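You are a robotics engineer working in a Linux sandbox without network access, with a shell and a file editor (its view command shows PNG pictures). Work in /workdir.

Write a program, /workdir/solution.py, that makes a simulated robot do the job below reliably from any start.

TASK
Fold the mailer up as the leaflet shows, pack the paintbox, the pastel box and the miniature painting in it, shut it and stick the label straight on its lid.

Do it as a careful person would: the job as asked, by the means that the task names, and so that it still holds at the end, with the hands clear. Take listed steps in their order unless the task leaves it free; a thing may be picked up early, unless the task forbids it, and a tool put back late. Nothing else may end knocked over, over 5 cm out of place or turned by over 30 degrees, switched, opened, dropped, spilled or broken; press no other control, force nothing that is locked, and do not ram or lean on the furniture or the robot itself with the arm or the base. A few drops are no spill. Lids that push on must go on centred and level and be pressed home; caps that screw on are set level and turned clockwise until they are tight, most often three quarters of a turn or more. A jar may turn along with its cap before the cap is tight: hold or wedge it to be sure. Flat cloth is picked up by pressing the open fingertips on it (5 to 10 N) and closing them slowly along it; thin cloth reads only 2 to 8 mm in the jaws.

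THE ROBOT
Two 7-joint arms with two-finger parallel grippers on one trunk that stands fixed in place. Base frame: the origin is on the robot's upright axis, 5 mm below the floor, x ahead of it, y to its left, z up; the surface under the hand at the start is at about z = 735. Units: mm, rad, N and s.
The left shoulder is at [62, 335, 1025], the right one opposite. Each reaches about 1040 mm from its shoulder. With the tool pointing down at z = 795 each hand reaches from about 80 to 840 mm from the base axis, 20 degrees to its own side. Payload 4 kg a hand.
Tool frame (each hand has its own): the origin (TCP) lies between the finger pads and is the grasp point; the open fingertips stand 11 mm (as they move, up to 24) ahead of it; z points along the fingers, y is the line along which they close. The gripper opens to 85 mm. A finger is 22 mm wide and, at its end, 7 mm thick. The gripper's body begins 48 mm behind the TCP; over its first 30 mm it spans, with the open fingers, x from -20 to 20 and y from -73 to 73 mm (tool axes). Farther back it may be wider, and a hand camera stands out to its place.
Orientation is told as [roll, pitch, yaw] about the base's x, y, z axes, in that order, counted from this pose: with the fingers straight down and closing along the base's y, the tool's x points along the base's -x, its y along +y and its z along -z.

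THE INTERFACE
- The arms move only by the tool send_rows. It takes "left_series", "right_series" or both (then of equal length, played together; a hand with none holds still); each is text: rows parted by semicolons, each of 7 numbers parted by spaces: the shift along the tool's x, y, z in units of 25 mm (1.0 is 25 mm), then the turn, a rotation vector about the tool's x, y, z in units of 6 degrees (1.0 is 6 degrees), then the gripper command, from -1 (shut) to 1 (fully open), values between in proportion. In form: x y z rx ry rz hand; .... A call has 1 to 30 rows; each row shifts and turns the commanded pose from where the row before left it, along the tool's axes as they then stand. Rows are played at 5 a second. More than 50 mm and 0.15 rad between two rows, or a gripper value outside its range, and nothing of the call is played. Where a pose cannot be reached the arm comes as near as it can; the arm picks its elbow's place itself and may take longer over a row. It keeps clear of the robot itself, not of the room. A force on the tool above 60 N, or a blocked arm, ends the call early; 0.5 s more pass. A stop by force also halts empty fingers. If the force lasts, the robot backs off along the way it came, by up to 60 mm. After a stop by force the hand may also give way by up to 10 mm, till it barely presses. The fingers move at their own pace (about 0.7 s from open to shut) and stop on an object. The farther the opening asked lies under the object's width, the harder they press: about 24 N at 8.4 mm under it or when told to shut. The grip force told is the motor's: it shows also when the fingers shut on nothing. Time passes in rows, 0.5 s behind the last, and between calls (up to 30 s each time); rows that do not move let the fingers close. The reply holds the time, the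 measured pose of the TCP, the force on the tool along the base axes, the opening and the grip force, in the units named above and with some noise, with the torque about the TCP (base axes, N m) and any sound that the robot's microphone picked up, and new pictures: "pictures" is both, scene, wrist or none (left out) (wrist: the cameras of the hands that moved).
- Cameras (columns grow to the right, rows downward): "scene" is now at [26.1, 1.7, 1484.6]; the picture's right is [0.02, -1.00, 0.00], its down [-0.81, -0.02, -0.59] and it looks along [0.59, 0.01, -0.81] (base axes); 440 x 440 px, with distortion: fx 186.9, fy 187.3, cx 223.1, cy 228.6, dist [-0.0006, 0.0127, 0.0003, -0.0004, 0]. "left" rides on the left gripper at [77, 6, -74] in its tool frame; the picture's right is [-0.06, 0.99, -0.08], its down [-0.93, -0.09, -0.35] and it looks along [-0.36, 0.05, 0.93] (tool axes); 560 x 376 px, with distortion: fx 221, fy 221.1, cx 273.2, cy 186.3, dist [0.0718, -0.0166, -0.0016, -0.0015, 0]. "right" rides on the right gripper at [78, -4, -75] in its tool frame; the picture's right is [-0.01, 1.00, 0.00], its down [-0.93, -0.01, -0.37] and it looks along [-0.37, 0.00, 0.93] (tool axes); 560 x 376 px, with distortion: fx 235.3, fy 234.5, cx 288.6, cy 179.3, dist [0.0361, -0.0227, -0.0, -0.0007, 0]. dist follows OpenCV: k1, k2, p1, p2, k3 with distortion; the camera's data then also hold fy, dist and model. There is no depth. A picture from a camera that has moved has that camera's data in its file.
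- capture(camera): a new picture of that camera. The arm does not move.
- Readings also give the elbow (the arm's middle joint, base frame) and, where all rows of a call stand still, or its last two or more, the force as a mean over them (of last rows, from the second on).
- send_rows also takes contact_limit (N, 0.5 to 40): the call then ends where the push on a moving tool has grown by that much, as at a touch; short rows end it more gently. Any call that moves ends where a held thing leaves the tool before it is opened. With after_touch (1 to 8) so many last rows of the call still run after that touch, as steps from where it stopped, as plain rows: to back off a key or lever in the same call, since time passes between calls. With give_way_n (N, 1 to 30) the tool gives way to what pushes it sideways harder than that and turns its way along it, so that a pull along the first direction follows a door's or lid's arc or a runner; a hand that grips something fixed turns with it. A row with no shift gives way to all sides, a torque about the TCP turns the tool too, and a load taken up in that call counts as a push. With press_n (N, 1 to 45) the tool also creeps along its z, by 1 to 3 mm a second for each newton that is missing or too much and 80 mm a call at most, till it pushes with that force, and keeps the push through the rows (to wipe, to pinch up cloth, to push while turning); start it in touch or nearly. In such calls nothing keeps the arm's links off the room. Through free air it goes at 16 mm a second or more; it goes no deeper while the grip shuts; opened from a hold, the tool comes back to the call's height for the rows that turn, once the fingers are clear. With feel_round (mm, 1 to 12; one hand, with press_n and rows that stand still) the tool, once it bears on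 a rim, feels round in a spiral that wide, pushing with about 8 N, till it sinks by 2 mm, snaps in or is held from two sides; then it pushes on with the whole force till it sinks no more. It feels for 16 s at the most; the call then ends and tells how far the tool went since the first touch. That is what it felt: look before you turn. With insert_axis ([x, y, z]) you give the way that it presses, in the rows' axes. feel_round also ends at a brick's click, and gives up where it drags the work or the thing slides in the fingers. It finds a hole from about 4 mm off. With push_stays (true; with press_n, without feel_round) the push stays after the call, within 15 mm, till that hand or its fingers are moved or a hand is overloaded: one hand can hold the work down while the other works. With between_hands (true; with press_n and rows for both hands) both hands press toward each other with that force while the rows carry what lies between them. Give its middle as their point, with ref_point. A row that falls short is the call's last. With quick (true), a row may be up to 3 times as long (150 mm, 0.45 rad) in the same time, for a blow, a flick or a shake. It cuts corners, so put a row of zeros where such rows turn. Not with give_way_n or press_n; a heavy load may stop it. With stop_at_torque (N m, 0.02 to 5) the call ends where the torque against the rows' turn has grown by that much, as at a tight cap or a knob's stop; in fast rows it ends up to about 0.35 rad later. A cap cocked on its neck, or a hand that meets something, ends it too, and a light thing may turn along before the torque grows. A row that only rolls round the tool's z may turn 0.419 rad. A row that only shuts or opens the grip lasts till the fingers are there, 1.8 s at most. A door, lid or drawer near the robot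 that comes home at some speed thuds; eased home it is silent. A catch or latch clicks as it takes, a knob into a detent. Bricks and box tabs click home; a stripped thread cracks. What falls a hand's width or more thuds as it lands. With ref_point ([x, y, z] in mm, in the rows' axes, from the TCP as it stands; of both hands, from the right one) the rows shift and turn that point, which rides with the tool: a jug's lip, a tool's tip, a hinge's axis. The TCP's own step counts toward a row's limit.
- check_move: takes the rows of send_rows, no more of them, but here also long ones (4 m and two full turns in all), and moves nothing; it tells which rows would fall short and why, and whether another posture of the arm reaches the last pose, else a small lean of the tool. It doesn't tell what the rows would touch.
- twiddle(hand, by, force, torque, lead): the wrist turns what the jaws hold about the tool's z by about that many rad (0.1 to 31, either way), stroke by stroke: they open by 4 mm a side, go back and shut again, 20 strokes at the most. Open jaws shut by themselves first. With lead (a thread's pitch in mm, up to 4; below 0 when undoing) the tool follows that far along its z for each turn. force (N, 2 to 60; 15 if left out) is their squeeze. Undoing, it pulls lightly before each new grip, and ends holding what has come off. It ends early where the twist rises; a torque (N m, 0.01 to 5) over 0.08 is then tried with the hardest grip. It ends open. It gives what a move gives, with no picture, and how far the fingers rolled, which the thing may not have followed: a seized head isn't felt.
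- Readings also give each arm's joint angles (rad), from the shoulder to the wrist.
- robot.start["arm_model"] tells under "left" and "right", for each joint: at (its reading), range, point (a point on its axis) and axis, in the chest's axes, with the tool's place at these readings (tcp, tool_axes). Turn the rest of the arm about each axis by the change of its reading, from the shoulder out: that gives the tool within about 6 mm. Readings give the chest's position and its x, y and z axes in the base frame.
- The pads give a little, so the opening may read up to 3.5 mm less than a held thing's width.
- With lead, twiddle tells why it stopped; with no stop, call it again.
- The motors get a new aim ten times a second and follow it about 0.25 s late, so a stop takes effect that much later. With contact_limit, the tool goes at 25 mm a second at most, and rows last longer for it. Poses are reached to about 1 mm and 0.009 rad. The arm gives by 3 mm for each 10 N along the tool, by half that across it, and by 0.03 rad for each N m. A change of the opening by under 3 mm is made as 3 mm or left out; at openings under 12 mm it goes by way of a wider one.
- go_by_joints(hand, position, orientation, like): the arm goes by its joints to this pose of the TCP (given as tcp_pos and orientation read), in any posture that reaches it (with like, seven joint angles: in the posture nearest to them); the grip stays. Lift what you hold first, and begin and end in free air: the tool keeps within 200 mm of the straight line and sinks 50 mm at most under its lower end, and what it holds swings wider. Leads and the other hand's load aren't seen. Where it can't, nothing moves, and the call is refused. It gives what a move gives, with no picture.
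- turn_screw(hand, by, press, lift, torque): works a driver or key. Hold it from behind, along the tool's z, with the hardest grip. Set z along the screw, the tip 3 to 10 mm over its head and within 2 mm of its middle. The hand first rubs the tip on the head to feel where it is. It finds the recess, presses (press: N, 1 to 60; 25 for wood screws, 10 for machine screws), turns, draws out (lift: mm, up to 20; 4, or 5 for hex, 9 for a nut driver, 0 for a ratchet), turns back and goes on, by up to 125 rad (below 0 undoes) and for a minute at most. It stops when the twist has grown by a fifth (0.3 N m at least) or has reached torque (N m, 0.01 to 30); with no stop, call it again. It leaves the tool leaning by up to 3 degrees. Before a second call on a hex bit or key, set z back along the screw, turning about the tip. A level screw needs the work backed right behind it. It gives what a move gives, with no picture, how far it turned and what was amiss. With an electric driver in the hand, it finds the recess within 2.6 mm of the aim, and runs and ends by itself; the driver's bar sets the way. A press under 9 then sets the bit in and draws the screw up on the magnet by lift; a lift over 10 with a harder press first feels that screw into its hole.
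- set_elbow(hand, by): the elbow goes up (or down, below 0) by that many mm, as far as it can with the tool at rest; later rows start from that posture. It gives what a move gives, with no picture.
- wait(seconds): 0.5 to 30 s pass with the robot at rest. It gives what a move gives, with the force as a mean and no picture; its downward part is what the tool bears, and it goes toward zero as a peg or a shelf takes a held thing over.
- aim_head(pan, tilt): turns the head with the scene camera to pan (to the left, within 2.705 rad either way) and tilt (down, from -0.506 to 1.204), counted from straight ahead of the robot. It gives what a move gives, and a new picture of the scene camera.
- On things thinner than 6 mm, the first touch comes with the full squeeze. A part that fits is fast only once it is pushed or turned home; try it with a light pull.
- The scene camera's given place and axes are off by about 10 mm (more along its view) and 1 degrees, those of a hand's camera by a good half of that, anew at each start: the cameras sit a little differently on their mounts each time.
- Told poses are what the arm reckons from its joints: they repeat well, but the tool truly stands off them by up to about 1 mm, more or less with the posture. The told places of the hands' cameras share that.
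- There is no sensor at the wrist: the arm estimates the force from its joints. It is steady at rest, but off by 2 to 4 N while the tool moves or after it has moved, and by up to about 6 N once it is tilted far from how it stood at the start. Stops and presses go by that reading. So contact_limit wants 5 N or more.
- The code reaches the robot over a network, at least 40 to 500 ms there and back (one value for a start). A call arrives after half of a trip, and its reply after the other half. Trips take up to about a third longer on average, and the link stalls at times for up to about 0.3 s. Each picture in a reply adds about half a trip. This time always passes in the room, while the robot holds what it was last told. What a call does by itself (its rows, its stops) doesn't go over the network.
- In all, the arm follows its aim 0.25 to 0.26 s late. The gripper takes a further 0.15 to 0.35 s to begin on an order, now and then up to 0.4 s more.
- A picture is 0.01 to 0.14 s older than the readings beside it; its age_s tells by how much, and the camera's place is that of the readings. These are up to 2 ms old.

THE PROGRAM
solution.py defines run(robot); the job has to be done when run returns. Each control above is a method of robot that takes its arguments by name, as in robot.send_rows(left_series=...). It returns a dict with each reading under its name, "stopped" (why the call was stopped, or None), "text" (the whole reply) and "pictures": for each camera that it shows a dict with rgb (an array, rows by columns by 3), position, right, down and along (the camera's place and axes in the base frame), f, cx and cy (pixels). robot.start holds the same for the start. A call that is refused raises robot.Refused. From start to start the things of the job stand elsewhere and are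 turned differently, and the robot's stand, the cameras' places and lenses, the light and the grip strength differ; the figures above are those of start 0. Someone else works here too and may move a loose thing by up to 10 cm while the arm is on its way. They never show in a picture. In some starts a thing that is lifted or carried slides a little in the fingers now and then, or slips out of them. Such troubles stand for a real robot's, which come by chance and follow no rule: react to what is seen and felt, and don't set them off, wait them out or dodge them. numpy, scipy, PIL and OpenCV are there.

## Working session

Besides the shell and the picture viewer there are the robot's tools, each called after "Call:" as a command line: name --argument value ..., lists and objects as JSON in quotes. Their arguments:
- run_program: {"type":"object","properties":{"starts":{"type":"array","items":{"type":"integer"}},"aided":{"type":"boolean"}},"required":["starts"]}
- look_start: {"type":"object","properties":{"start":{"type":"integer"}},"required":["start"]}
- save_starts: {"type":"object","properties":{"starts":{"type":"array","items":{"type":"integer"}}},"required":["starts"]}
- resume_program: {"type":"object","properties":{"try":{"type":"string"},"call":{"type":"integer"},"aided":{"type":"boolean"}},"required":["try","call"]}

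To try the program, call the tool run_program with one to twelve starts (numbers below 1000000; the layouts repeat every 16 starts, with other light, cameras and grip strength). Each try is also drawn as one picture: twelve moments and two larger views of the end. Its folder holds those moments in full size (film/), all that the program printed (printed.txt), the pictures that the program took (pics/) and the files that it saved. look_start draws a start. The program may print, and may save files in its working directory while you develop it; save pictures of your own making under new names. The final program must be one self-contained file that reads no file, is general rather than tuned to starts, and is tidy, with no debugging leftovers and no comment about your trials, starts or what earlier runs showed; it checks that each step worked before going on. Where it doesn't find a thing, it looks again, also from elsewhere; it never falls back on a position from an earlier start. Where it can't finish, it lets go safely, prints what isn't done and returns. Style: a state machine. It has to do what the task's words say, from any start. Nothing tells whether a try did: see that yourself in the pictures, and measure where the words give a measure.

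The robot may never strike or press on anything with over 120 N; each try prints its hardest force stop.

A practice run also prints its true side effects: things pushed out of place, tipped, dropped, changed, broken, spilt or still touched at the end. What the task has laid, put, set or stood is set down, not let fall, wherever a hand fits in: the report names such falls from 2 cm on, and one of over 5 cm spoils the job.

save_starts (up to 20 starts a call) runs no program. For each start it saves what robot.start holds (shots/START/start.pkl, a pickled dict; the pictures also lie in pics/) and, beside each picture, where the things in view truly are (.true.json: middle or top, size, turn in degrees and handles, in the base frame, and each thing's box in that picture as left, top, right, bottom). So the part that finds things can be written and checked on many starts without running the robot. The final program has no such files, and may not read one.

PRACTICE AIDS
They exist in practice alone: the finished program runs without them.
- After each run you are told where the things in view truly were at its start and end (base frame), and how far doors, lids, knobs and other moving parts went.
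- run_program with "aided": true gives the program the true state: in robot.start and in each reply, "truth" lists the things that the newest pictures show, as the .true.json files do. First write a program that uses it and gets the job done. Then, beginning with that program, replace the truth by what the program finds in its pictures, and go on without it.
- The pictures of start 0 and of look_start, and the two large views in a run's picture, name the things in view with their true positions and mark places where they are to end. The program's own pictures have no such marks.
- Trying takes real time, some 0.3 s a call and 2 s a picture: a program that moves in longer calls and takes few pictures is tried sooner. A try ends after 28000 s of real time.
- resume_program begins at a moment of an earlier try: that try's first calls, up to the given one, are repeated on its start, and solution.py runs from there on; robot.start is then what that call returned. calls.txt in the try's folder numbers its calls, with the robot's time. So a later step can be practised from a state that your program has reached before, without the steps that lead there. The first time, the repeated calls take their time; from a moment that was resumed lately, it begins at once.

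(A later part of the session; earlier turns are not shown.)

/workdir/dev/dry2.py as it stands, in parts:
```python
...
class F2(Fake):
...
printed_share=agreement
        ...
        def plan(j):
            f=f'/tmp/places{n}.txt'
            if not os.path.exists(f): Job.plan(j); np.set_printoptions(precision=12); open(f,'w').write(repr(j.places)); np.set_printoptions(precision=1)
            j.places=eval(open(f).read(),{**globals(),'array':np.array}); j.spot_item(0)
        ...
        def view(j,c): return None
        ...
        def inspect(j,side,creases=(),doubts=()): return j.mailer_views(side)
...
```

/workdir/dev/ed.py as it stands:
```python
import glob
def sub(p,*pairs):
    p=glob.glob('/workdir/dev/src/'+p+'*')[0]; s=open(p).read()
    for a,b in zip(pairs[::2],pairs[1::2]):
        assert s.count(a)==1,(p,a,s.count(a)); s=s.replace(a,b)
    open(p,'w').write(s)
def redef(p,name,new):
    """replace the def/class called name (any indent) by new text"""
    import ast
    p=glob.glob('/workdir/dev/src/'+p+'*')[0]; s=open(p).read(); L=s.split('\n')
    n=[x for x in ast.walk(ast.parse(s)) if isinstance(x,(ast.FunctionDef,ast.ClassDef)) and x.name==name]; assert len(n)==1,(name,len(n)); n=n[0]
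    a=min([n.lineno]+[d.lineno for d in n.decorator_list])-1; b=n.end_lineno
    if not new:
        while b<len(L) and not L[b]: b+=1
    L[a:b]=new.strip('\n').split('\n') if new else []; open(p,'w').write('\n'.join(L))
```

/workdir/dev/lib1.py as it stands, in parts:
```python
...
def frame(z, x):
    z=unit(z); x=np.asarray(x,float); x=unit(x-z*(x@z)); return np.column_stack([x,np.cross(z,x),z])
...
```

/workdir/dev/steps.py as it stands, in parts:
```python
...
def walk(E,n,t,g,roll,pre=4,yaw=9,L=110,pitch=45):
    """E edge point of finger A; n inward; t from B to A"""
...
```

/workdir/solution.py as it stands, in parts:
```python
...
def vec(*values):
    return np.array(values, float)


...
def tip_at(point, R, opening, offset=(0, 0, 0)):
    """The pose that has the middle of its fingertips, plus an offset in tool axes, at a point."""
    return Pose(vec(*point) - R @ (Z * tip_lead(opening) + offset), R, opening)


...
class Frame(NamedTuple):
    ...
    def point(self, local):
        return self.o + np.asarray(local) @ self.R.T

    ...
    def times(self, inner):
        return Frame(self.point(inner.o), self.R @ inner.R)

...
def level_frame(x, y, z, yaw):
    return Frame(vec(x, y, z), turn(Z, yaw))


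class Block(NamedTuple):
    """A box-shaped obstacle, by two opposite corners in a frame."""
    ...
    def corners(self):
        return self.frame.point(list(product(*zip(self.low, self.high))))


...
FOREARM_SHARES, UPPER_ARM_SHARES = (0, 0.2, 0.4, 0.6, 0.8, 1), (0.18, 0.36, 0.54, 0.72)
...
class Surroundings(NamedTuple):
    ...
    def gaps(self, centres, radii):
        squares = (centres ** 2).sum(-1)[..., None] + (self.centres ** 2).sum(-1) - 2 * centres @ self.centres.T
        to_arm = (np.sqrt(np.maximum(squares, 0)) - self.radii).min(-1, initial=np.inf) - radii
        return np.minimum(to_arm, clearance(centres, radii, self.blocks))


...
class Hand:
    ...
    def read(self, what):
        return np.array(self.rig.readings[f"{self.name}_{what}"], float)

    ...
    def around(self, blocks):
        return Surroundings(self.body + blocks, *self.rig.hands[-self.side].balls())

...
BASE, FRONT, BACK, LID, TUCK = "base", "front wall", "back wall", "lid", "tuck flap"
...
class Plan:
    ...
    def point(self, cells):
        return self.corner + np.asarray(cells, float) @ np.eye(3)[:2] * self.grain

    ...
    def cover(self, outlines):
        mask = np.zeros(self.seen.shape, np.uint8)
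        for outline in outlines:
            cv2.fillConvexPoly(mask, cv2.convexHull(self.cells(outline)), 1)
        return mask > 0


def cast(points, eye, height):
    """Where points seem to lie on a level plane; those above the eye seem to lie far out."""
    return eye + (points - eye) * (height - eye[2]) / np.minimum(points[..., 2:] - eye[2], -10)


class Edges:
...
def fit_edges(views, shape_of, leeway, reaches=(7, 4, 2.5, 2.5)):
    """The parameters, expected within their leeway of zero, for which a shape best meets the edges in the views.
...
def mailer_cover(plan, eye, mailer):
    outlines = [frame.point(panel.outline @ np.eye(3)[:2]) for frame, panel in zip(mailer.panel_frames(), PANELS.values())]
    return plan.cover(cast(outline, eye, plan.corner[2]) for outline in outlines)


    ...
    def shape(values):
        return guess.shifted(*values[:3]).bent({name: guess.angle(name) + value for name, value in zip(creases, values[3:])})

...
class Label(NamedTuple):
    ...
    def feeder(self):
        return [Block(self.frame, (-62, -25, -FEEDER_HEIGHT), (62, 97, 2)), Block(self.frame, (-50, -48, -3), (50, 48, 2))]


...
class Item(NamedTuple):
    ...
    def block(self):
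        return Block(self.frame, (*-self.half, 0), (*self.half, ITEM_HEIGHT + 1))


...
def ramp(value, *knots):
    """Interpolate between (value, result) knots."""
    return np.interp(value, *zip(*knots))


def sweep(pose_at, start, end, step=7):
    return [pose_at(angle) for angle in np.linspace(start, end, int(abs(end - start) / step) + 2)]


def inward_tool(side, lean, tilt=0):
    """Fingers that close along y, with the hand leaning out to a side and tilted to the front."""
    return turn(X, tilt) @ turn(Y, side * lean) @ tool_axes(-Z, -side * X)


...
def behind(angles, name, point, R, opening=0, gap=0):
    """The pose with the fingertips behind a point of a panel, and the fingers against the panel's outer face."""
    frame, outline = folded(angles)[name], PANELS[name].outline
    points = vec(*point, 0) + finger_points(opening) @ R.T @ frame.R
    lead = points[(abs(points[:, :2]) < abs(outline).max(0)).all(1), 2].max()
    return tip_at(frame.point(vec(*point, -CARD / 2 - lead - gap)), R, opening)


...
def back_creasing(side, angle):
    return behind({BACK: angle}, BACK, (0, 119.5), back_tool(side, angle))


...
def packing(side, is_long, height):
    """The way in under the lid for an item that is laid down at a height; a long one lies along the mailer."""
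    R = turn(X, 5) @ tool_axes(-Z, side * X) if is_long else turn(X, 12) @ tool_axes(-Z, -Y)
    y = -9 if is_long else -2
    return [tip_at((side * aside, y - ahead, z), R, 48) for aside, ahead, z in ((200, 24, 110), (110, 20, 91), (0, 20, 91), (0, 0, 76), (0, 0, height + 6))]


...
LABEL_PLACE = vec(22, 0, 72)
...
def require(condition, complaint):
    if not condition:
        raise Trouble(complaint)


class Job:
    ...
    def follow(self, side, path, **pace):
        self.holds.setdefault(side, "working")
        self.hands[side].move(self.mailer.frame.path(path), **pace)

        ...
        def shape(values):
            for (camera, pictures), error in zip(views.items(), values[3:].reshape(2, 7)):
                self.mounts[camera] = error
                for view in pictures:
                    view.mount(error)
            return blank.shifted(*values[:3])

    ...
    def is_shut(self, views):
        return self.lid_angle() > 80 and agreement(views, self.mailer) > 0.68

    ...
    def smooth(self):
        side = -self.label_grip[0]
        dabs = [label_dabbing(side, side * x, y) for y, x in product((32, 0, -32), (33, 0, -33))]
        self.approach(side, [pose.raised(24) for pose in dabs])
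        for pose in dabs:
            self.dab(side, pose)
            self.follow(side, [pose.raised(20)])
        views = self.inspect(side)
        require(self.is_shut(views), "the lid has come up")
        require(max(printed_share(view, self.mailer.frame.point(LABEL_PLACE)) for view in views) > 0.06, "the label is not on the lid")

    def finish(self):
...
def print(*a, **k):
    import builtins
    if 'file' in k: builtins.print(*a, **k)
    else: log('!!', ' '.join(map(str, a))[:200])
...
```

```bash
cd /workdir && cat > /tmp/e.py <<'E'
exec(open('/workdir/dev/ed.py').read())
sub('g_','''    return [tip_at((side * aside, y - ahead, z), R, 48) for aside, ahead, z in ((200, 24, 110), (110, 20, 91), (0, 20, 91), (0, 0, 76), (0, 0, height + 6))]''',
'''    stops = (200, 24, 110), (110, 20, 91), (0, 20, 91), (0, 0, 76), (0, 0, height + 6)
    return [tip_at((side * aside, y - ahead, z), R, 48) for aside, ahead, z in stops]''')
E
python3 /tmp/e.py
cat > dev/final.sh <<'E'
#!/bin/bash
# builds the final solution.py
cd /workdir; python3 - <<'P'
import glob,ast,re,collections
s='\n\n\n'.join(open(f).read().strip('\n') for f in sorted(glob.glob('dev/src/[a-j]_*.py')))+'\n'
open('solution.py','w').write(s); t=ast.parse(s)
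for i,l in enumerate(s.split('\n')):
    if len(l)>132: print('long',i+1,len(l),l.strip()[:70])
words=collections.Counter(re.findall(r'[A-Za-z_]\w*',s))
names={n.name for n in ast.walk(t) if isinstance(n,(ast.FunctionDef,ast.ClassDef))}|{a.asname or a.name for n in ast.walk(t) if isinstance(n,(ast.Import,ast.ImportFrom)) for a in n.names}|{n.id for n in ast.walk(t) if isinstance(n,ast.Name)}
print('once:',[n for n in names if words[n]==1 and n not in dir(__builtins__)])
for f in ast.walk(t):
    if isinstance(f,ast.FunctionDef):
        loads={n.id for n in ast.walk(f) if isinstance(n,ast.Name) and isinstance(n.ctx,ast.Load)}
        u=[a.arg for a in f.args.args if a.arg not in loads and a.arg!='self']+[n.id for n in ast.walk(f) if isinstance(n,ast.Name) and isinstance(n.ctx,ast.Store) and n.id not in loads and n.id!='_']
        if u: print('unused',f.name,u)
print(len(s.split('\n')),'lines')
P
E
chmod +x dev/final.sh; dev/final.sh
```

```text
long 274 134 return np.minimum.reduce([np.hypot(q[:, 5], np.cos(q[:, 4])), np.hypot
long 293 136 room, elbow_out = (around.gaps(centres, radii).min(1) - 15) / 70, 0.4 
long 436 133 self.body += [Block(rig.chest, (10, y - 52, -285), (114, y + 52, top))
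long 1051 134 return [Block(table.times(level_frame(0, 0, 0, yaw)), (front + setback
long 1322 135 return behind({FRONT: angle}, FRONT, (side * 26, -57.5 - radius), inwa
long 1566 133 states = [state for a, b in pairwise(stops) for state in np.linspace(a
long 1867 135 hidden |= plan.cover(cast(block.corners(), view.eye, plan.corner[2]) f
long 1951 134 self.mailer = shape(fit_edges(pictures, shape, vec(30, 30, 5, *[5, 5, 
long 2173 140 self.follow(side, [back_creasing(side, 135), back_creasing(side, 128),
long 2412 135 require(max(printed_share(view, self.mailer.frame.point(LABEL_PLACE)) 
once: []
unused marks ['eye']
unused telling ['eye']
unused telling ['eye']
2421 lines
```

```bash
cd /workdir; for n in 274 293 436 1051 1322 1566 1867 1951 2173 2412; do sed -n "$((n-1)),$((n+1))p" solution.py; echo --; done
```

```text
        """How far postures are from those in which joint axes line up, so that the tool cannot move every way."""
        return np.minimum.reduce([np.hypot(q[:, 5], np.cos(q[:, 4])), np.hypot(q[:, 1], np.cos(q[:, 2])), np.hypot(q[:, 1], q[:, 5])])

--
        centres, radii = self.balls(track.reshape(-1, 7), NO_LOAD)
        room, elbow_out = (around.gaps(centres, radii).min(1) - 15) / 70, 0.4 - self.side * centres[:, len(FOREARM_SHARES) - 1, 1] / 600
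        return np.minimum(worst, np.minimum(room, elbow_out).reshape(len(track), -1).min(0))
--
        self.body = [Block(rig.chest, low, high) for low, high in BODY_PARTS]
        self.body += [Block(rig.chest, (10, y - 52, -285), (114, y + 52, top)) for y, top in ((-side * 335, -90), (side * 335, 120))]
        self.aim = self.pose
--
    foot = widths[depths < front + 50]
    return [Block(table.times(level_frame(0, 0, 0, yaw)), (front + setback, foot.min() - 8, 0), (front + 205, foot.max() + 8, height))
            for setback, height in ((0, 70), (25, 140), (50, 210), (75, 275))]
--
    radius = ramp(angle, (30, 66), (60, 58), (110, 52), (150, 62))
    return behind({FRONT: angle}, FRONT, (side * 26, -57.5 - radius), inward_tool(side, 0, ramp(angle, (30, 28), (90, 20), (150, 12))))

--
        stops = [np.append(point, start.yaw + angle) for point, angle in ((ends[0], 0), (via, 0), (via, swing), (ends[1], swing))]
        states = [state for a, b in pairwise(stops) for state in np.linspace(a, b, int(length((b - a) * (1, 1, 0, 4)) / stride) + 2)]
        return [level_frame(*state[:3] - turn(Z, state[3]) @ TURNING_POINT, state[3]) for state in states]
--
        hidden = mailer_cover(plan, view.eye, self.mailer)
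        hidden |= plan.cover(cast(block.corners(), view.eye, plan.corner[2]) for block in self.table.leaflet[1:] + self.label.feeder())
        return likely_items(name, plan, plan.seen & (self.table.inside(plan.points) > 0) & ~grown(hidden, 1))
--
        pictures = sum(views.values(), [])
        self.mailer = shape(fit_edges(pictures, shape, vec(30, 30, 5, *[5, 5, 10, 0.7, 0.7, 0.7, 0.3] * 2), (22, 12, 7, 4, 2.5, 2.5)))
        require(agreement(pictures, self.mailer) > 0.7, "the hand cameras do not agree on the blank")
--
        self.hands[side].bear(self.mailer.frame.pose(pressing[-1]), 30)
        self.follow(side, [back_creasing(side, 135), back_creasing(side, 128), *sweep(partial(back_raising, side), 128, 70, 10)], stride=30)
        self.inspect(side)
--
        require(self.is_shut(views), "the lid has come up")
        require(max(printed_share(view, self.mailer.frame.point(LABEL_PLACE)) for view in views) > 0.06, "the label is not on the lid")

--
```

```bash
cd /workdir && cat > /tmp/e.py <<'E'
exec(open('/workdir/dev/ed.py').read())
sub('b_','''        return np.minimum.reduce([np.hypot(q[:, 5], np.cos(q[:, 4])), np.hypot(q[:, 1], np.cos(q[:, 2])), np.hypot(q[:, 1], q[:, 5])])''',
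'''        wrist, shoulder = np.hypot(q[:, 5], np.cos(q[:, 4])), np.hypot(q[:, 1], np.cos(q[:, 2]))
        return np.minimum.reduce([wrist, shoulder, np.hypot(q[:, 1], q[:, 5])])''',
'''        room, elbow_out = (around.gaps(centres, radii).min(1) - 15) / 70, 0.4 - self.side * centres[:, len(FOREARM_SHARES) - 1, 1] / 600''',
'''        room = (around.gaps(centres, radii).min(1) - 15) / 70
        elbow_out = 0.4 - self.side * centres[:, len(FOREARM_SHARES) - 1, 1] / 600''')
sub('c_','''(114, y + 52, top)) for y, top in''','''(114, y + 52, top))
                      for y, top in''')
sub('f_','''    foot = widths[depths < front + 50]
    return [Block(table.times(level_frame(0, 0, 0, yaw)), (front''','''    frame, foot = table.times(level_frame(0, 0, 0, yaw)), widths[depths < front + 50]
    return [Block(frame, (front''')
sub('g_','''    return behind({FRONT: angle}, FRONT, (side * 26, -57.5 - radius), inward_tool(side, 0, ramp(angle, (30, 28), (90, 20), (150, 12))))''',
'''    R = inward_tool(side, 0, ramp(angle, (30, 28), (90, 20), (150, 12)))
    return behind({FRONT: angle}, FRONT, (side * 26, -57.5 - radius), R)''')
sub('h_','''        states = [state for a, b in pairwise(stops) for state''','''        states = [state for a, b in pairwise(stops)
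                  for state''')
sub('j_','''        hidden = mailer_cover(plan, view.eye, self.mailer)
        hidden |= plan.cover(cast(block.corners(), view.eye, plan.corner[2]) for block in self.table.leaflet[1:] + self.label.feeder())''',
'''        standing = self.table.leaflet[1:] + self.label.feeder()
        hidden = mailer_cover(plan, view.eye, self.mailer)
        hidden |= plan.cover(cast(block.corners(), view.eye, plan.corner[2]) for block in standing)''',
'''        pictures = sum(views.values(), [])
        self.mailer = shape(fit_edges(pictures, shape, vec(30, 30, 5, *[5, 5, 10, 0.7, 0.7, 0.7, 0.3] * 2), (22''',
'''        pictures, mount_leeway = sum(views.values(), []), [5, 5, 10, 0.7, 0.7, 0.7, 0.3]
        self.mailer = shape(fit_edges(pictures, shape, vec(30, 30, 5, *mount_leeway * 2), (22''',
'''        self.follow(side, [back_creasing(side, 135), back_creasing(side, 128), *sweep(partial(back_raising, side), 128, 70, 10)], stride=30)''',
'''        easing = sweep(partial(back_raising, side), 128, 70, 10)
        self.follow(side, [back_creasing(side, 135), back_creasing(side, 128), *easing], stride=30)''',
'''        views = self.inspect(side)
        require(self.is_shut(views), "the lid has come up")
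        require(max(printed_share(view, self.mailer.frame.point(LABEL_PLACE)) for view in views)''',
'''        views = self.inspect(side)
        require(self.is_shut(views), "the lid has come up")
        middle = self.mailer.frame.point(LABEL_PLACE)
        require(max(printed_share(view, middle) for view in views)''')
E
python3 /tmp/e.py; dev/final.sh; cp solution.py dev/final_1.py; time python3 dev/dry2.py X 3 | tail -5; grep -n "#" solution.py | grep -v -- "----"
```

```text
once: []
unused marks ['eye']
unused telling ['eye']
unused telling ['eye']
2429 lines
3 t1530 calls691 gbj123 slack0.18 lock_side:666>roll_side:644 gap27 ((49, crease_wi:678>overfold:609), (9, align:401>drag_by_f:419, 8)) (1, 45)
real	0m18.167s
user	0m17.248s
sys	0m0.184s
```

Call:
run_program --starts '[163,164,165,166,167,168,169,170,171,172,173,174]' --aided false

```text
start 163: the program ran to its end; ended at 2147 s after 964 calls; force stops 0; side effects: none; picture: runs/083_start163/film.png
truly, at the start (base frame, mm): mailer middle [561.0, 174.0, 723.0], turned -163.0 degrees; paintbox middle [544.0, 476.0, 730.0], turned 152.0 degrees; mailer inside top [562.0, 170.0, 725.0], turned -163.0 degrees; pastel box middle [413.0, 433.0, 731.0], turned 105.0 degrees; miniature painting middle [598.0, 377.0, 729.0], turned -157.0 degrees; label middle [653.0, -235.0, 797.0], turned -75.0 degrees; mailer right back ear middle [472.0, 52.0, 723.0], turned to 0.0 degrees (shut 90.0, open 0.0); mailer right inner wall middle [360.0, 113.0, 723.0], turned to -0.0 degrees (shut 90.0, open 0.0); mailer right wall top middle [397.0, 124.0, 723.0], turned to -0.0 degrees (shut 90.0, open 0.0); mailer right lid wing middle [506.0, -34.0, 723.0], turned to 0.0 degrees (shut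 90.0, open 0.0); mailer right outer wall middle [433.0, 135.0, 723.0], turned to -0.0 degrees (shut 90.0, open 0.0); mailer right front ear middle [419.0, 226.0, 723.0], turned to -0.0 degrees (shut 90.0, open 0.0); mailer back wall middle [588.0, 85.0, 723.0], turned to -0.0 degrees (shut 90.0, open 0.0); mailer lid middle [614.0, -2.0, 723.0], turned to -0.0 degrees (shut 90.0, open 0.0); mailer front wall middle [534.0, 262.0, 723.0], turned to 0.0 degrees (shut 90.0, open 0.0); mailer tuck flap middle [639.0, -85.0, 723.0], turned to -0.0 degrees (shut 90.0, open 0.0)
truly, at the end (base frame, mm): mailer middle [508.0, 64.0, 723.0], turned -74.0 degrees; label middle [513.0, 40.0, 793.0], turned -74.0 degrees
truly, parts that move: mailer right back ear turns from 90 (shut) to 0 (open) degrees: 0 at the start, -27.8 to 154.5 on the way, 89.5 at the end; mailer right inner wall turns from 90 (shut) to 0 (open) degrees: -0 at the start, -0 to 110 on the way, 90.1 at the end; mailer right wall top turns from 90 (shut) to 0 (open) degrees: -0 at the start, -0.2 to 99 on the way, 89.4 at the end; mailer right lid wing turns from 90 (shut) to 0 (open) degrees: 0 at the start, 0 to 156.1 on the way, 92.4 at the end; mailer right outer wall turns from 90 (shut) to 0 (open) degrees: -0 at the start, -0 to 90.3 on the way, 89.6 at the end; mailer right front ear turns from 90 (shut) to 0 (open) degrees: -0 at the start, -22.2 to 153.8 on the way, 89.5 at the end; mailer back wall turns from 90 (shut) to 0 (open) degrees: -0 at the start, -0 to 147.8 on the way, 91 at the end; mailer lid turns from 90 (shut) to 0 (open) degrees: -0 at the start, -3.3 to 91.4 on the way, 91.4 at the end
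Trouble while moving the goods out of the blank's way: the miniature painting has moved
The mailer is packed, shut and labelled.

start 164: the program ran to its end; ended at 1720 s after 923 calls; force stops 0; side effects: none; picture: runs/083_start164/film.png
truly, at the start (base frame, mm): mailer middle [439.0, 205.0, 722.0], turned -91.0 degrees; paintbox middle [556.0, 453.0, 728.0], turned 136.0 degrees; mailer inside top [443.0, 205.0, 723.0], turned -91.0 degrees; pastel box middle [394.0, 545.0, 728.0], turned 140.0 degrees; miniature painting middle [306.0, 395.0, 728.0], turned 142.0 degrees; label middle [600.0, -216.0, 795.0], turned -78.0 degrees; mailer right front ear middle [346.0, 86.0, 722.0], turned to -0.0 degrees (shut 90.0, open 0.0); mailer right wall top middle [436.0, 33.0, 722.0], turned to 0.0 degrees (shut 90.0, open 0.0); mailer right outer wall middle [437.0, 71.0, 722.0], turned to -0.0 degrees (shut 90.0, open 0.0); mailer right inner wall middle [436.0, -5.0, 722.0], turned to 0.0 degrees (shut 90.0, open 0.0); mailer right back ear middle [528.0, 83.0, 722.0], turned to 0.0 degrees (shut 90.0, open 0.0); mailer front wall middle [346.0, 206.0, 722.0], turned to 0.0 degrees (shut 90.0, open 0.0); mailer back wall middle [531.0, 204.0, 722.0], turned to -0.0 degrees (shut 90.0, open 0.0); mailer right lid wing middle [620.0, 89.0, 722.0], turned to 0.0 degrees (shut 90.0, open 0.0); mailer left inner wall middle [441.0, 414.0, 722.0], turned to 0.0 degrees (shut 90.0, open 0.0); mailer left front ear middle [349.0, 327.0, 722.0], turned to -0.0 degrees (shut 90.0, open 0.0)
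truly, at the end (base frame, mm): label middle [515.0, 38.0, 791.0], turned -74.0 degrees
truly, parts that move: mailer right front ear turns from 90 (shut) to 0 (open) degrees: -0 at the start, -21.4 to 153.8 on the way, 89.5 at the end; mailer right wall top turns from 90 (shut) to 0 (open) degrees: 0 at the start, -0.4 to 98.8 on the way, 92.7 at the end; mailer right outer wall turns from 90 (shut) to 0 (open) degrees: -0 at the start, -0 to 90.3 on the way, 89.6 at the end; mailer right inner wall turns from 90 (shut) to 0 (open) degrees: 0 at the start, 0 to 110.3 on the way, 86.7 at the end; mailer right back ear turns from 90 (shut) to 0 (open) degrees: 0 at the start, -27.8 to 155.2 on the way, 89.5 at the end; mailer front wall turns from 90 (shut) to 0 (open) degrees: 0 at the start, 0 to 145.9 on the way, 89.4 at the end; mailer back wall turns from 90 (shut) to 0 (open) degrees: -0 at the start, -0 to 148 on the way, 90.9 at the end; mailer right lid wing turns from 90 (shut) to 0 (open) degrees: 0 at the start, 0 to 157.8 on the way, 92.9 at the end
Trouble while packing the miniature painting: the miniature painting has moved
The mailer is packed, shut and labelled.

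start 165: the program ran to its end; ended at 1924 s after 846 calls; force stops 0; side effects: none; picture: runs/083_start165/film.png
truly, at the start (base frame, mm): mailer middle [535.0, 21.0, 739.0], turned -95.0 degrees; paintbox middle [369.0, 270.0, 745.0], turned 91.0 degrees; mailer inside top [539.0, 21.0, 740.0], turned -95.0 degrees; pastel box middle [536.0, 298.0, 745.0], turned -179.0 degrees; miniature painting middle [442.0, 503.0, 745.0], turned 52.0 degrees; label middle [305.0, -342.0, 812.0], turned -97.0 degrees; leaflet middle [791.0, 429.0, 870.0], turned -88.0 degrees; mailer left inner wall middle [552.0, 230.0, 739.0], turned to 0.0 degrees (shut 90.0, open 0.0); mailer left wall top middle [549.0, 193.0, 739.0], turned to 0.0 degrees (shut 90.0, open 0.0); mailer right front ear middle [433.0, -91.0, 739.0], turned to -0.0 degrees (shut 90.0, open 0.0); mailer front wall middle [443.0, 29.0, 739.0], turned to 0.0 degrees (shut 90.0, open 0.0); mailer left outer wall middle [546.0, 154.0, 739.0], turned to -0.0 degrees (shut 90.0, open 0.0); mailer right outer wall middle [523.0, -112.0, 739.0], turned to -0.0 degrees (shut 90.0, open 0.0); mailer left front ear middle [454.0, 149.0, 739.0], turned to -0.0 degrees (shut 90.0, open 0.0); mailer right wall top middle [520.0, -150.0, 739.0], turned to 0.0 degrees (shut 90.0, open 0.0); mailer right inner wall middle [517.0, -187.0, 739.0], turned to 0.0 degrees (shut 90.0, open 0.0)
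truly, at the end (base frame, mm): label middle [507.0, 69.0, 808.0], turned -73.0 degrees
truly, parts that move: mailer left inner wall turns from 90 (shut) to 0 (open) degrees: 0 at the start, 0 to 110.1 on the way, 96.7 at the end; mailer left wall top turns from 90 (shut) to 0 (open) degrees: 0 at the start, -0.2 to 99.2 on the way, 82.7 at the end; mailer right front ear turns from 90 (shut) to 0 (open) degrees: -0 at the start, -21.4 to 152.7 on the way, 89.5 at the end; mailer front wall turns from 90 (shut) to 0 (open) degrees: 0 at the start, 0 to 145.7 on the way, 89.4 at the end; mailer left outer wall turns from 90 (shut) to 0 (open) degrees: -0 at the start, -0.1 to 90.3 on the way, 89.7 at the end; mailer right outer wall turns from 90 (shut) to 0 (open) degrees: -0 at the start, -0 to 90.3 on the way, 89.6 at the end; mailer left front ear turns from 90 (shut) to 0 (open) degrees: -0 at the start, -21.4 to 151.7 on the way, 89.5 at the end; mailer right wall top turns from 90 (shut) to 0 (open) degrees: 0 at the start, -0.1 to 98.9 on the way, 93 at the end
The mailer is packed, shut and labelled.

start 166: the program ran to its end; ended at 1989 s after 993 calls; force stops 0; side effects: none; picture: runs/083_start166/film.png
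truly, at the start (base frame, mm): mailer middle [544.0, -17.0, 722.0], turned 30.0 degrees; paintbox middle [325.0, 456.0, 729.0], turned 131.0 degrees; mailer inside top [542.0, -13.0, 724.0], turned 30.0 degrees; pastel box middle [488.0, 319.0, 728.0], turned 54.0 degrees; miniature painting middle [631.0, 293.0, 729.0], turned -132.0 degrees; label middle [312.0, -288.0, 796.0], turned -116.0 degrees; mailer tuck flap middle [410.0, 218.0, 722.0], turned to -0.0 degrees (shut 90.0, open 0.0); mailer right lid wing middle [552.0, 198.0, 722.0], turned to 0.0 degrees (shut 90.0, open 0.0); mailer left front ear middle [484.0, -156.0, 722.0], turned to -0.0 degrees (shut 90.0, open 0.0); mailer front wall middle [590.0, -97.0, 722.0], turned to 0.0 degrees (shut 90.0, open 0.0); mailer left outer wall middle [428.0, -83.0, 722.0], turned to -0.0 degrees (shut 90.0, open 0.0); mailer lid middle [453.0, 143.0, 722.0], turned to -0.0 degrees (shut 90.0, open 0.0); mailer left wall top middle [395.0, -102.0, 722.0], turned to 0.0 degrees (shut 90.0, open 0.0); mailer left inner wall middle [362.0, -120.0, 722.0], turned to 0.0 degrees (shut 90.0, open 0.0); label feeder middle [344.0, -303.0, 758.0], turned -116.0 degrees; mailer right back ear middle [604.0, 122.0, 722.0], turned to 0.0 degrees (shut 90.0, open 0.0)
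truly, at the end (base frame, mm): label middle [511.0, 42.0, 792.0], turned -73.0 degrees
truly, parts that move: mailer tuck flap turns from 90 (shut) to 0 (open) degrees: -0 at the start, -1.5 to 118 on the way, 88.2 at the end; mailer right lid wing turns from 90 (shut) to 0 (open) degrees: 0 at the start, 0 to 156.9 on the way, 92.1 at the end; mailer left front ear turns from 90 (shut) to 0 (open) degrees: -0 at the start, -22.2 to 156.3 on the way, 89.5 at the end; mailer front wall turns from 90 (shut) to 0 (open) degrees: 0 at the start, 0 to 146.1 on the way, 89.4 at the end; mailer left outer wall turns from 90 (shut) to 0 (open) degrees: -0 at the start, -0.2 to 90.4 on the way, 89.6 at the end; mailer lid turns from 90 (shut) to 0 (open) degrees: -0 at the start, -3.7 to 91.5 on the way, 91.5 at the end; mailer left wall top turns from 90 (shut) to 0 (open) degrees: 0 at the start, -0.4 to 99.2 on the way, 83 at the end; mailer left inner wall turns from 90 (shut) to 0 (open) degrees: 0 at the start, 0 to 110.4 on the way, 96.4 at the end
Trouble while packing the pastel box: the pastel box has moved
The mailer is packed, shut and labelled.

start 167: the program ran to its end; ended at 1724 s after 925 calls; force stops 0; side effects: none; picture: runs/083_start167/film.png
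truly, at the start (base frame, mm): mailer middle [411.0, -88.0, 730.0], turned -134.0 degrees; paintbox middle [462.0, 171.0, 736.0], turned 9.0 degrees; mailer inside top [414.0, -91.0, 731.0], turned -134.0 degrees; pastel box middle [421.0, 272.0, 736.0], turned 104.0 degrees; miniature painting middle [624.0, 126.0, 736.0], turned -55.0 degrees; label middle [409.0, -492.0, 803.0], turned -88.0 degrees; mailer right lid wing middle [464.0, -297.0, 730.0], turned to 0.0 degrees (shut 90.0, open 0.0); mailer tuck flap middle [606.0, -276.0, 730.0], turned to -0.0 degrees (shut 90.0, open 0.0); mailer lid middle [543.0, -216.0, 730.0], turned to -0.0 degrees (shut 90.0, open 0.0); label feeder middle [445.0, -491.0, 766.0], turned -88.0 degrees; mailer right back ear middle [393.0, -238.0, 730.0], turned to 0.0 degrees (shut 90.0, open 0.0); mailer back wall middle [478.0, -152.0, 730.0], turned to -0.0 degrees (shut 90.0, open 0.0); mailer left front ear middle [429.0, 62.0, 730.0], turned to -0.0 degrees (shut 90.0, open 0.0); mailer left lid wing middle [622.0, -134.0, 730.0], turned to 0.0 degrees (shut 90.0, open 0.0); mailer left wall top middle [531.0, 36.0, 730.0], turned to 0.0 degrees (shut 90.0, open 0.0); mailer left inner wall middle [557.0, 63.0, 730.0], turned to 0.0 degrees (shut 90.0, open 0.0)
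truly, at the end (base frame, mm): label middle [510.0, 39.0, 799.0], turned -74.0 degrees; label feeder middle [444.0, -491.0, 766.0], turned -88.0 degrees
truly, parts that move: mailer right lid wing turns from 90 (shut) to 0 (open) degrees: 0 at the start, 0 to 157.1 on the way, 92.6 at the end; mailer tuck flap turns from 90 (shut) to 0 (open) degrees: -0 at the start, -0 to 116.3 on the way, 88.2 at the end; mailer lid turns from 90 (shut) to 0 (open) degrees: -0 at the start, -3.8 to 91.5 on the way, 91.5 at the end; mailer right back ear turns from 90 (shut) to 0 (open) degrees: 0 at the start, -27.8 to 156 on the way, 89.5 at the end; mailer back wall turns from 90 (shut) to 0 (open) degrees: -0 at the start, -0 to 148.2 on the way, 90.9 at the end; mailer left front ear turns from 90 (shut) to 0 (open) degrees: -0 at the start, -22.5 to 154.1 on the way, 89.5 at the end; mailer left lid wing turns from 90 (shut) to 0 (open) degrees: 0 at the start, 0 to 156.6 on the way, 91.4 at the end; mailer left wall top turns from 90 (shut) to 0 (open) degrees: 0 at the start, -0.3 to 99.2 on the way, 83 at the end
The mailer is packed, shut and labelled.

start 168: the program ran to its end; ended at 1787 s after 968 calls; force stops 0; side effects: none; picture: runs/083_start168/film.png
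truly, at the start (base frame, mm): mailer middle [593.0, -53.0, 729.0], turned 77.0 degrees; paintbox middle [591.0, 326.0, 736.0], turned 116.0 degrees; mailer inside top [589.0, -52.0, 731.0], turned 77.0 degrees; pastel box middle [499.0, 313.0, 736.0], turned 12.0 degrees; miniature painting middle [400.0, 242.0, 736.0], turned -96.0 degrees; label middle [569.0, -365.0, 803.0], turned -92.0 degrees; mailer left back ear middle [477.0, -149.0, 729.0], turned to 0.0 degrees (shut 90.0, open 0.0); mailer left outer wall middle [562.0, -183.0, 729.0], turned to -0.0 degrees (shut 90.0, open 0.0); mailer back wall middle [503.0, -31.0, 729.0], turned to -0.0 degrees (shut 90.0, open 0.0); mailer left wall top middle [553.0, -220.0, 729.0], turned to 0.0 degrees (shut 90.0, open 0.0); mailer left inner wall middle [545.0, -257.0, 729.0], turned to 0.0 degrees (shut 90.0, open 0.0); mailer left lid wing middle [389.0, -120.0, 729.0], turned to 0.0 degrees (shut 90.0, open 0.0); mailer left front ear middle [654.0, -191.0, 729.0], turned to -0.0 degrees (shut 90.0, open 0.0); mailer lid middle [415.0, -10.0, 729.0], turned to -0.0 degrees (shut 90.0, open 0.0); mailer front wall middle [683.0, -74.0, 729.0], turned to 0.0 degrees (shut 90.0, open 0.0); mailer right back ear middle [533.0, 86.0, 729.0], turned to 0.0 degrees (shut 90.0, open 0.0)
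truly, at the end (base frame, mm): mailer middle [502.0, 60.0, 729.0], turned -73.0 degrees; label middle [508.0, 39.0, 799.0], turned -73.0 degrees
truly, parts that move: mailer left back ear turns from 90 (shut) to 0 (open) degrees: 0 at the start, -27.8 to 151.3 on the way, 89.5 at the end; mailer left outer wall turns from 90 (shut) to 0 (open) degrees: -0 at the start, -0 to 90.3 on the way, 89.6 at the end; mailer back wall turns from 90 (shut) to 0 (open) degrees: -0 at the start, -0 to 147.8 on the way, 91 at the end; mailer left wall top turns from 90 (shut) to 0 (open) degrees: 0 at the start, -0.4 to 99.2 on the way, 83 at the end; mailer left inner wall turns from 90 (shut) to 0 (open) degrees: 0 at the start, 0 to 110.5 on the way, 96.4 at the end; mailer left lid wing turns from 90 (shut) to 0 (open) degrees: 0 at the start, 0 to 157.6 on the way, 93 at the end; mailer left front ear turns from 90 (shut) to 0 (open) degrees: -0 at the start, -21.4 to 155 on the way, 89.5 at the end; mailer lid turns from 90 (shut) to 0 (open) degrees: -0 at the start, -3.8 to 91.4 on the way, 91.4 at the end
The mailer is packed, shut and labelled.

start 169: the program ran to its end; ended at 1950 s after 983 calls; force stops 0; side effects: none; picture: runs/083_start169/film.png
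truly, at the start (base frame, mm): mailer middle [438.0, -150.0, 732.0], turned -93.0 degrees; paintbox middle [631.0, 302.0, 739.0], turned -5.0 degrees; mailer inside top [442.0, -151.0, 734.0], turned -93.0 degrees; pastel box middle [715.0, 213.0, 739.0], turned -106.0 degrees; miniature painting middle [696.0, 71.0, 738.0], turned 165.0 degrees; label middle [471.0, -498.0, 806.0], turned -88.0 degrees; mailer right back ear middle [523.0, -276.0, 732.0], turned to 0.0 degrees (shut 90.0, open 0.0); mailer right lid wing middle [615.0, -274.0, 732.0], turned to 0.0 degrees (shut 90.0, open 0.0); mailer right outer wall middle [431.0, -284.0, 732.0], turned to -0.0 degrees (shut 90.0, open 0.0); mailer right wall top middle [429.0, -322.0, 732.0], turned to 0.0 degrees (shut 90.0, open 0.0); mailer right inner wall middle [426.0, -360.0, 732.0], turned to 0.0 degrees (shut 90.0, open 0.0); label feeder middle [506.0, -497.0, 768.0], turned -88.0 degrees; mailer back wall middle [531.0, -156.0, 732.0], turned to -0.0 degrees (shut 90.0, open 0.0); mailer lid middle [622.0, -161.0, 732.0], turned to -0.0 degrees (shut 90.0, open 0.0); mailer left inner wall middle [450.0, 59.0, 732.0], turned to 0.0 degrees (shut 90.0, open 0.0); mailer right front ear middle [341.0, -266.0, 732.0], turned to -0.0 degrees (shut 90.0, open 0.0)
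truly, at the end (base frame, mm): label middle [513.0, 11.0, 802.0], turned -73.0 degrees
truly, parts that move: mailer right back ear turns from 90 (shut) to 0 (open) degrees: 0 at the start, -27.8 to 156.8 on the way, 89.5 at the end; mailer right lid wing turns from 90 (shut) to 0 (open) degrees: 0 at the start, 0 to 155.7 on the way, 92.3 at the end; mailer right outer wall turns from 90 (shut) to 0 (open) degrees: -0 at the start, -0 to 90.3 on the way, 89.6 at the end; mailer right wall top turns from 90 (shut) to 0 (open) degrees: 0 at the start, -0.1 to 98.9 on the way, 92 at the end; mailer right inner wall turns from 90 (shut) to 0 (open) degrees: 0 at the start, 0 to 109.3 on the way, 87.5 at the end; mailer back wall turns from 90 (shut) to 0 (open) degrees: -0 at the start, -0 to 148 on the way, 91 at the end; mailer lid turns from 90 (shut) to 0 (open) degrees: -0 at the start, -3.1 to 91.4 on the way, 91.4 at the end; mailer left inner wall turns from 90 (shut) to 0 (open) degrees: 0 at the start, 0 to 109.3 on the way, 96.6 at the end
Trouble while packing the miniature painting: stopped in row 4 (left hand): the held thing left the tool; the commanded pose is now the measured one
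The mailer is packed, shut and labelled.

start 170: the program ran to its end; ended at 1907 s after 958 calls; force stops 0; side effects: none; picture: runs/083_start170/film.png
truly, at the start (base frame, mm): mailer middle [509.0, -20.0, 725.0], turned -126.0 degrees; paintbox middle [496.0, 319.0, 732.0], turned 173.0 degrees; mailer inside top [513.0, -23.0, 727.0], turned -126.0 degrees; pastel box middle [610.0, 398.0, 731.0], turned 58.0 degrees; miniature painting middle [427.0, 216.0, 732.0], turned 166.0 degrees; label middle [702.0, -356.0, 799.0], turned -75.0 degrees; mailer left front ear middle [506.0, 131.0, 725.0], turned to -0.0 degrees (shut 90.0, open 0.0); mailer left inner wall middle [631.0, 150.0, 725.0], turned to 0.0 degrees (shut 90.0, open 0.0); mailer left wall top middle [609.0, 119.0, 725.0], turned to 0.0 degrees (shut 90.0, open 0.0); mailer left outer wall middle [587.0, 88.0, 725.0], turned to -0.0 degrees (shut 90.0, open 0.0); mailer right outer wall middle [432.0, -129.0, 725.0], turned to -0.0 degrees (shut 90.0, open 0.0); mailer front wall middle [434.0, 33.0, 725.0], turned to 0.0 degrees (shut 90.0, open 0.0); mailer right wall top middle [409.0, -160.0, 725.0], turned to 0.0 degrees (shut 90.0, open 0.0); mailer right front ear middle [365.0, -65.0, 725.0], turned to -0.0 degrees (shut 90.0, open 0.0); mailer right back ear middle [513.0, -172.0, 725.0], turned to 0.0 degrees (shut 90.0, open 0.0); mailer right inner wall middle [387.0, -191.0, 725.0], turned to 0.0 degrees (shut 90.0, open 0.0)
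truly, at the end (base frame, mm): label middle [487.0, 4.0, 795.0], turned -81.0 degrees
truly, parts that move: mailer left front ear turns from 90 (shut) to 0 (open) degrees: -0 at the start, -22.7 to 148.6 on the way, 89.5 at the end; mailer left inner wall turns from 90 (shut) to 0 (open) degrees: 0 at the start, 0 to 108.6 on the way, 98 at the end; mailer left wall top turns from 90 (shut) to 0 (open) degrees: 0 at the start, -0.2 to 99 on the way, 81.4 at the end; mailer left outer wall turns from 90 (shut) to 0 (open) degrees: -0 at the start, -1.3 to 90.3 on the way, 89.7 at the end; mailer right outer wall turns from 90 (shut) to 0 (open) degrees: -0 at the start, -0 to 90.3 on the way, 89.6 at the end; mailer front wall turns from 90 (shut) to 0 (open) degrees: 0 at the start, 0 to 146.3 on the way, 89.3 at the end; mailer right wall top turns from 90 (shut) to 0 (open) degrees: 0 at the start, -0.1 to 98.8 on the way, 92.7 at the end; mailer right front ear turns from 90 (shut) to 0 (open) degrees: -0 at the start, -22.7 to 153.8 on the way, 89.5 at the end
The mailer is packed, shut and labelled.

start 171: the program ran to its end; ended at 2184 s after 988 calls; force stops 0; side effects: none; picture: runs/083_start171/film.png
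truly, at the start (base frame, mm): mailer middle [428.0, -232.0, 741.0], turned 30.0 degrees; paintbox middle [681.0, 187.0, 748.0], turned -80.0 degrees; mailer inside top [426.0, -229.0, 743.0], turned 30.0 degrees; pastel box middle [644.0, 45.0, 748.0], turned -7.0 degrees; miniature painting middle [436.0, 155.0, 748.0], turned -22.0 degrees; mailer front wall middle [474.0, -312.0, 741.0], turned to 0.0 degrees (shut 90.0, open 0.0); mailer right front ear middle [578.0, -251.0, 741.0], turned to -0.0 degrees (shut 90.0, open 0.0); mailer right lid wing middle [434.0, -17.0, 741.0], turned to 0.0 degrees (shut 90.0, open 0.0); mailer left front ear middle [369.0, -372.0, 741.0], turned to -0.0 degrees (shut 90.0, open 0.0); mailer right back ear middle [487.0, -93.0, 741.0], turned to 0.0 degrees (shut 90.0, open 0.0); mailer right outer wall middle [544.0, -165.0, 741.0], turned to -0.0 degrees (shut 90.0, open 0.0); mailer tuck flap middle [292.0, 2.0, 741.0], turned to -0.0 degrees (shut 90.0, open 0.0); mailer lid middle [336.0, -74.0, 741.0], turned to -0.0 degrees (shut 90.0, open 0.0); mailer right wall top middle [577.0, -146.0, 741.0], turned to 0.0 degrees (shut 90.0, open 0.0); mailer left outer wall middle [313.0, -299.0, 741.0], turned to -0.0 degrees (shut 90.0, open 0.0); mailer back wall middle [382.0, -152.0, 741.0], turned to -0.0 degrees (shut 90.0, open 0.0)
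truly, at the end (base frame, mm): label middle [512.0, 69.0, 811.0], turned -73.0 degrees; label feeder middle [292.0, -503.0, 777.0], turned -109.0 degrees
truly, parts that move: mailer front wall turns from 90 (shut) to 0 (open) degrees: 0 at the start, 0 to 146.3 on the way, 89.4 at the end; mailer right front ear turns from 90 (shut) to 0 (open) degrees: -0 at the start, -22.5 to 155.8 on the way, 89.5 at the end; mailer right lid wing turns from 90 (shut) to 0 (open) degrees: 0 at the start, 0 to 156.6 on the way, 92.5 at the end; mailer left front ear turns from 90 (shut) to 0 (open) degrees: -0 at the start, -22.5 to 155.2 on the way, 89.5 at the end; mailer right back ear turns from 90 (shut) to 0 (open) degrees: 0 at the start, -27.6 to 155.4 on the way, 89.5 at the end; mailer right outer wall turns from 90 (shut) to 0 (open) degrees: -0 at the start, -0 to 90.3 on the way, 89.6 at the end; mailer tuck flap turns from 90 (shut) to 0 (open) degrees: -0 at the start, -0.3 to 118.4 on the way, 88.3 at the end; mailer lid turns from 90 (shut) to 0 (open) degrees: -0 at the start, -3.3 to 91.4 on the way, 91.4 at the end
The mailer is packed, shut and labelled.

start 172: the program ran to its end; ended at 1802 s after 926 calls; force stops 0; side effects: none; picture: runs/083_start172/film.png
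truly, at the start (base frame, mm): mailer middle [565.0, -97.0, 725.0], turned 19.0 degrees; paintbox middle [393.0, 423.0, 732.0], turned 73.0 degrees; mailer inside top [564.0, -93.0, 726.0], turned 19.0 degrees; pastel box middle [631.0, 289.0, 731.0], turned 127.0 degrees; miniature painting middle [520.0, 314.0, 731.0], turned -115.0 degrees; label middle [497.0, -370.0, 798.0], turned -59.0 degrees; mailer front wall middle [595.0, -184.0, 725.0], turned to 0.0 degrees (shut 90.0, open 0.0); mailer left outer wall middle [439.0, -140.0, 725.0], turned to -0.0 degrees (shut 90.0, open 0.0); mailer left front ear middle [480.0, -222.0, 725.0], turned to -0.0 degrees (shut 90.0, open 0.0); mailer left wall top middle [402.0, -153.0, 725.0], turned to 0.0 degrees (shut 90.0, open 0.0); mailer back wall middle [535.0, -10.0, 725.0], turned to -0.0 degrees (shut 90.0, open 0.0); mailer left back ear middle [421.0, -50.0, 725.0], turned to 0.0 degrees (shut 90.0, open 0.0); label feeder middle [527.0, -351.0, 761.0], turned -59.0 degrees; mailer left inner wall middle [367.0, -165.0, 725.0], turned to 0.0 degrees (shut 90.0, open 0.0); mailer right front ear middle [708.0, -144.0, 725.0], turned to -0.0 degrees (shut 90.0, open 0.0); mailer right outer wall middle [691.0, -54.0, 725.0], turned to -0.0 degrees (shut 90.0, open 0.0)
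truly, at the end (base frame, mm): label middle [511.0, 42.0, 794.0], turned -72.0 degrees
truly, parts that move: mailer front wall turns from 90 (shut) to 0 (open) degrees: 0 at the start, 0 to 146.1 on the way, 89.3 at the end; mailer left outer wall turns from 90 (shut) to 0 (open) degrees: -0 at the start, -0.1 to 90.4 on the way, 89.6 at the end; mailer left front ear turns from 90 (shut) to 0 (open) degrees: -0 at the start, -22.2 to 156.4 on the way, 89.5 at the end; mailer left wall top turns from 90 (shut) to 0 (open) degrees: 0 at the start, -0.3 to 99.2 on the way, 83.7 at the end; mailer back wall turns from 90 (shut) to 0 (open) degrees: -0 at the start, -0 to 148.3 on the way, 91 at the end; mailer left back ear turns from 90 (shut) to 0 (open) degrees: 0 at the start, -27.8 to 154.2 on the way, 89.5 at the end; mailer left inner wall turns from 90 (shut) to 0 (open) degrees: 0 at the start, 0 to 109.3 on the way, 95.7 at the end; mailer right front ear turns from 90 (shut) to 0 (open) degrees: -0 at the start, -22.2 to 154.3 on the way, 89.5 at the end
The mailer is packed, shut and labelled.

start 173: the program ran to its end; ended at 1890 s after 927 calls; force stops 0; side effects: none; picture: runs/083_start173/film.png
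truly, at the start (base frame, mm): mailer middle [481.0, -44.0, 729.0], turned -90.0 degrees; paintbox middle [386.0, 335.0, 735.0], turned 157.0 degrees; mailer inside top [485.0, -44.0, 731.0], turned -90.0 degrees; pastel box middle [543.0, 290.0, 736.0], turned 163.0 degrees; miniature painting middle [665.0, 156.0, 735.0], turned -76.0 degrees; label middle [646.0, -337.0, 803.0], turned -49.0 degrees; mailer right outer wall middle [481.0, -177.0, 729.0], turned to -0.0 degrees (shut 90.0, open 0.0); mailer right wall top middle [481.0, -215.0, 729.0], turned to 0.0 degrees (shut 90.0, open 0.0); mailer right back ear middle [572.0, -164.0, 729.0], turned to 0.0 degrees (shut 90.0, open 0.0); mailer right inner wall middle [481.0, -253.0, 729.0], turned to 0.0 degrees (shut 90.0, open 0.0); mailer right front ear middle [390.0, -164.0, 729.0], turned to -0.0 degrees (shut 90.0, open 0.0); mailer back wall middle [574.0, -43.0, 729.0], turned to -0.0 degrees (shut 90.0, open 0.0); mailer right lid wing middle [664.0, -156.0, 729.0], turned to 0.0 degrees (shut 90.0, open 0.0); label feeder middle [673.0, -314.0, 765.0], turned -49.0 degrees; mailer front wall middle [389.0, -44.0, 729.0], turned to 0.0 degrees (shut 90.0, open 0.0); mailer lid middle [664.0, -43.0, 729.0], turned to -0.0 degrees (shut 90.0, open 0.0)
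truly, at the end (base frame, mm): mailer middle [506.0, 63.0, 729.0], turned -73.0 degrees; label middle [511.0, 42.0, 799.0], turned -74.0 degrees
truly, parts that move: mailer right outer wall turns from 90 (shut) to 0 (open) degrees: -0 at the start, -0 to 90.4 on the way, 89.6 at the end; mailer right wall top turns from 90 (shut) to 0 (open) degrees: 0 at the start, -0.1 to 98.7 on the way, 93.6 at the end; mailer right back ear turns from 90 (shut) to 0 (open) degrees: 0 at the start, -27.1 to 155.1 on the way, 89.5 at the end; mailer right inner wall turns from 90 (shut) to 0 (open) degrees: 0 at the start, 0 to 110.4 on the way, 85.9 at the end; mailer right front ear turns from 90 (shut) to 0 (open) degrees: -0 at the start, -21.6 to 153.9 on the way, 89.5 at the end; mailer back wall turns from 90 (shut) to 0 (open) degrees: -0 at the start, -0 to 147.5 on the way, 91 at the end; mailer right lid wing turns from 90 (shut) to 0 (open) degrees: 0 at the start, 0 to 158.2 on the way, 93.8 at the end; mailer front wall turns from 90 (shut) to 0 (open) degrees: 0 at the start, 0 to 145.8 on the way, 89.4 at the end
The mailer is packed, shut and labelled.

start 174: the program ran to its end; ended at 1889 s after 970 calls; force stops 0; side effects: none; picture: runs/083_start174/film.png
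truly, at the start (base frame, mm): mailer middle [499.0, 38.0, 731.0], turned -89.0 degrees; paintbox middle [554.0, 481.0, 737.0], turned 165.0 degrees; mailer inside top [503.0, 38.0, 732.0], turned -89.0 degrees; pastel box middle [639.0, 267.0, 737.0], turned 90.0 degrees; miniature painting middle [419.0, 342.0, 738.0], turned 105.0 degrees; label middle [488.0, -299.0, 804.0], turned -98.0 degrees; mailer right wall top middle [502.0, -134.0, 731.0], turned to 0.0 degrees (shut 90.0, open 0.0); mailer right outer wall middle [502.0, -95.0, 731.0], turned to -0.0 degrees (shut 90.0, open 0.0); mailer right inner wall middle [503.0, -171.0, 731.0], turned to 0.0 degrees (shut 90.0, open 0.0); mailer right back ear middle [593.0, -81.0, 731.0], turned to 0.0 degrees (shut 90.0, open 0.0); label feeder middle [523.0, -304.0, 767.0], turned -98.0 degrees; mailer right front ear middle [410.0, -84.0, 731.0], turned to -0.0 degrees (shut 90.0, open 0.0); mailer right lid wing middle [685.0, -71.0, 731.0], turned to 0.0 degrees (shut 90.0, open 0.0); mailer back wall middle [592.0, 40.0, 731.0], turned to -0.0 degrees (shut 90.0, open 0.0); mailer left inner wall middle [495.0, 248.0, 731.0], turned to 0.0 degrees (shut 90.0, open 0.0); mailer front wall middle [407.0, 36.0, 731.0], turned to 0.0 degrees (shut 90.0, open 0.0)
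truly, at the end (base frame, mm): mailer middle [508.0, 64.0, 731.0], turned -73.0 degrees; label middle [514.0, 41.0, 800.0], turned -73.0 degrees
truly, parts that move: mailer right wall top turns from 90 (shut) to 0 (open) degrees: 0 at the start, -0.1 to 98.9 on the way, 92.7 at the end; mailer right outer wall turns from 90 (shut) to 0 (open) degrees: -0 at the start, -0 to 90.3 on the way, 89.6 at the end; mailer right inner wall turns from 90 (shut) to 0 (open) degrees: 0 at the start, 0 to 110.1 on the way, 86.7 at the end; mailer right back ear turns from 90 (shut) to 0 (open) degrees: 0 at the start, -27.8 to 157.9 on the way, 89.5 at the end; mailer right front ear turns from 90 (shut) to 0 (open) degrees: -0 at the start, -23.4 to 153.1 on the way, 89.5 at the end; mailer right lid wing turns from 90 (shut) to 0 (open) degrees: 0 at the start, 0 to 156.6 on the way, 92.9 at the end; mailer back wall turns from 90 (shut) to 0 (open) degrees: -0 at the start, -0 to 147.8 on the way, 91 at the end; mailer left inner wall turns from 90 (shut) to 0 (open) degrees: 0 at the start, 0 to 109.3 on the way, 93.7 at the end
Trouble while packing the paintbox: the paintbox has moved
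The mailer is packed, shut and labelled.
```

```bash
cd /workdir; ls runs/083_start169/film; ls runs/083_start169/pics | wc -l; ls runs/083_start169/pics | tail -8; grep -n "held thing" runs/083_start169/calls.txt | cut -c1-250; sed -n '600,606p' runs/083_start169/calls.txt | cut -c1-250
```

```text
00_0s.png
01_38s.png
02_98s.png
03_175s.png
04_275s.png
05_428s.png
06_655s.png
07_811s.png
08_1004s.png
09_1236s.png
10_1610s.png
11_1950s.png
228
961_left.json
961_left.png
965_left.json
965_left.png
970_right.json
970_right.png
974_right.json
974_right.png
600 1167.0 s send_rows
601 1168.5 s send_rows
602 1169.5 s send_rows
603 1171.6 s send_rows
604 1173.1 s send_rows
605 1176.8 s go_by_joints
606 1179.5 s go_by_joints
```

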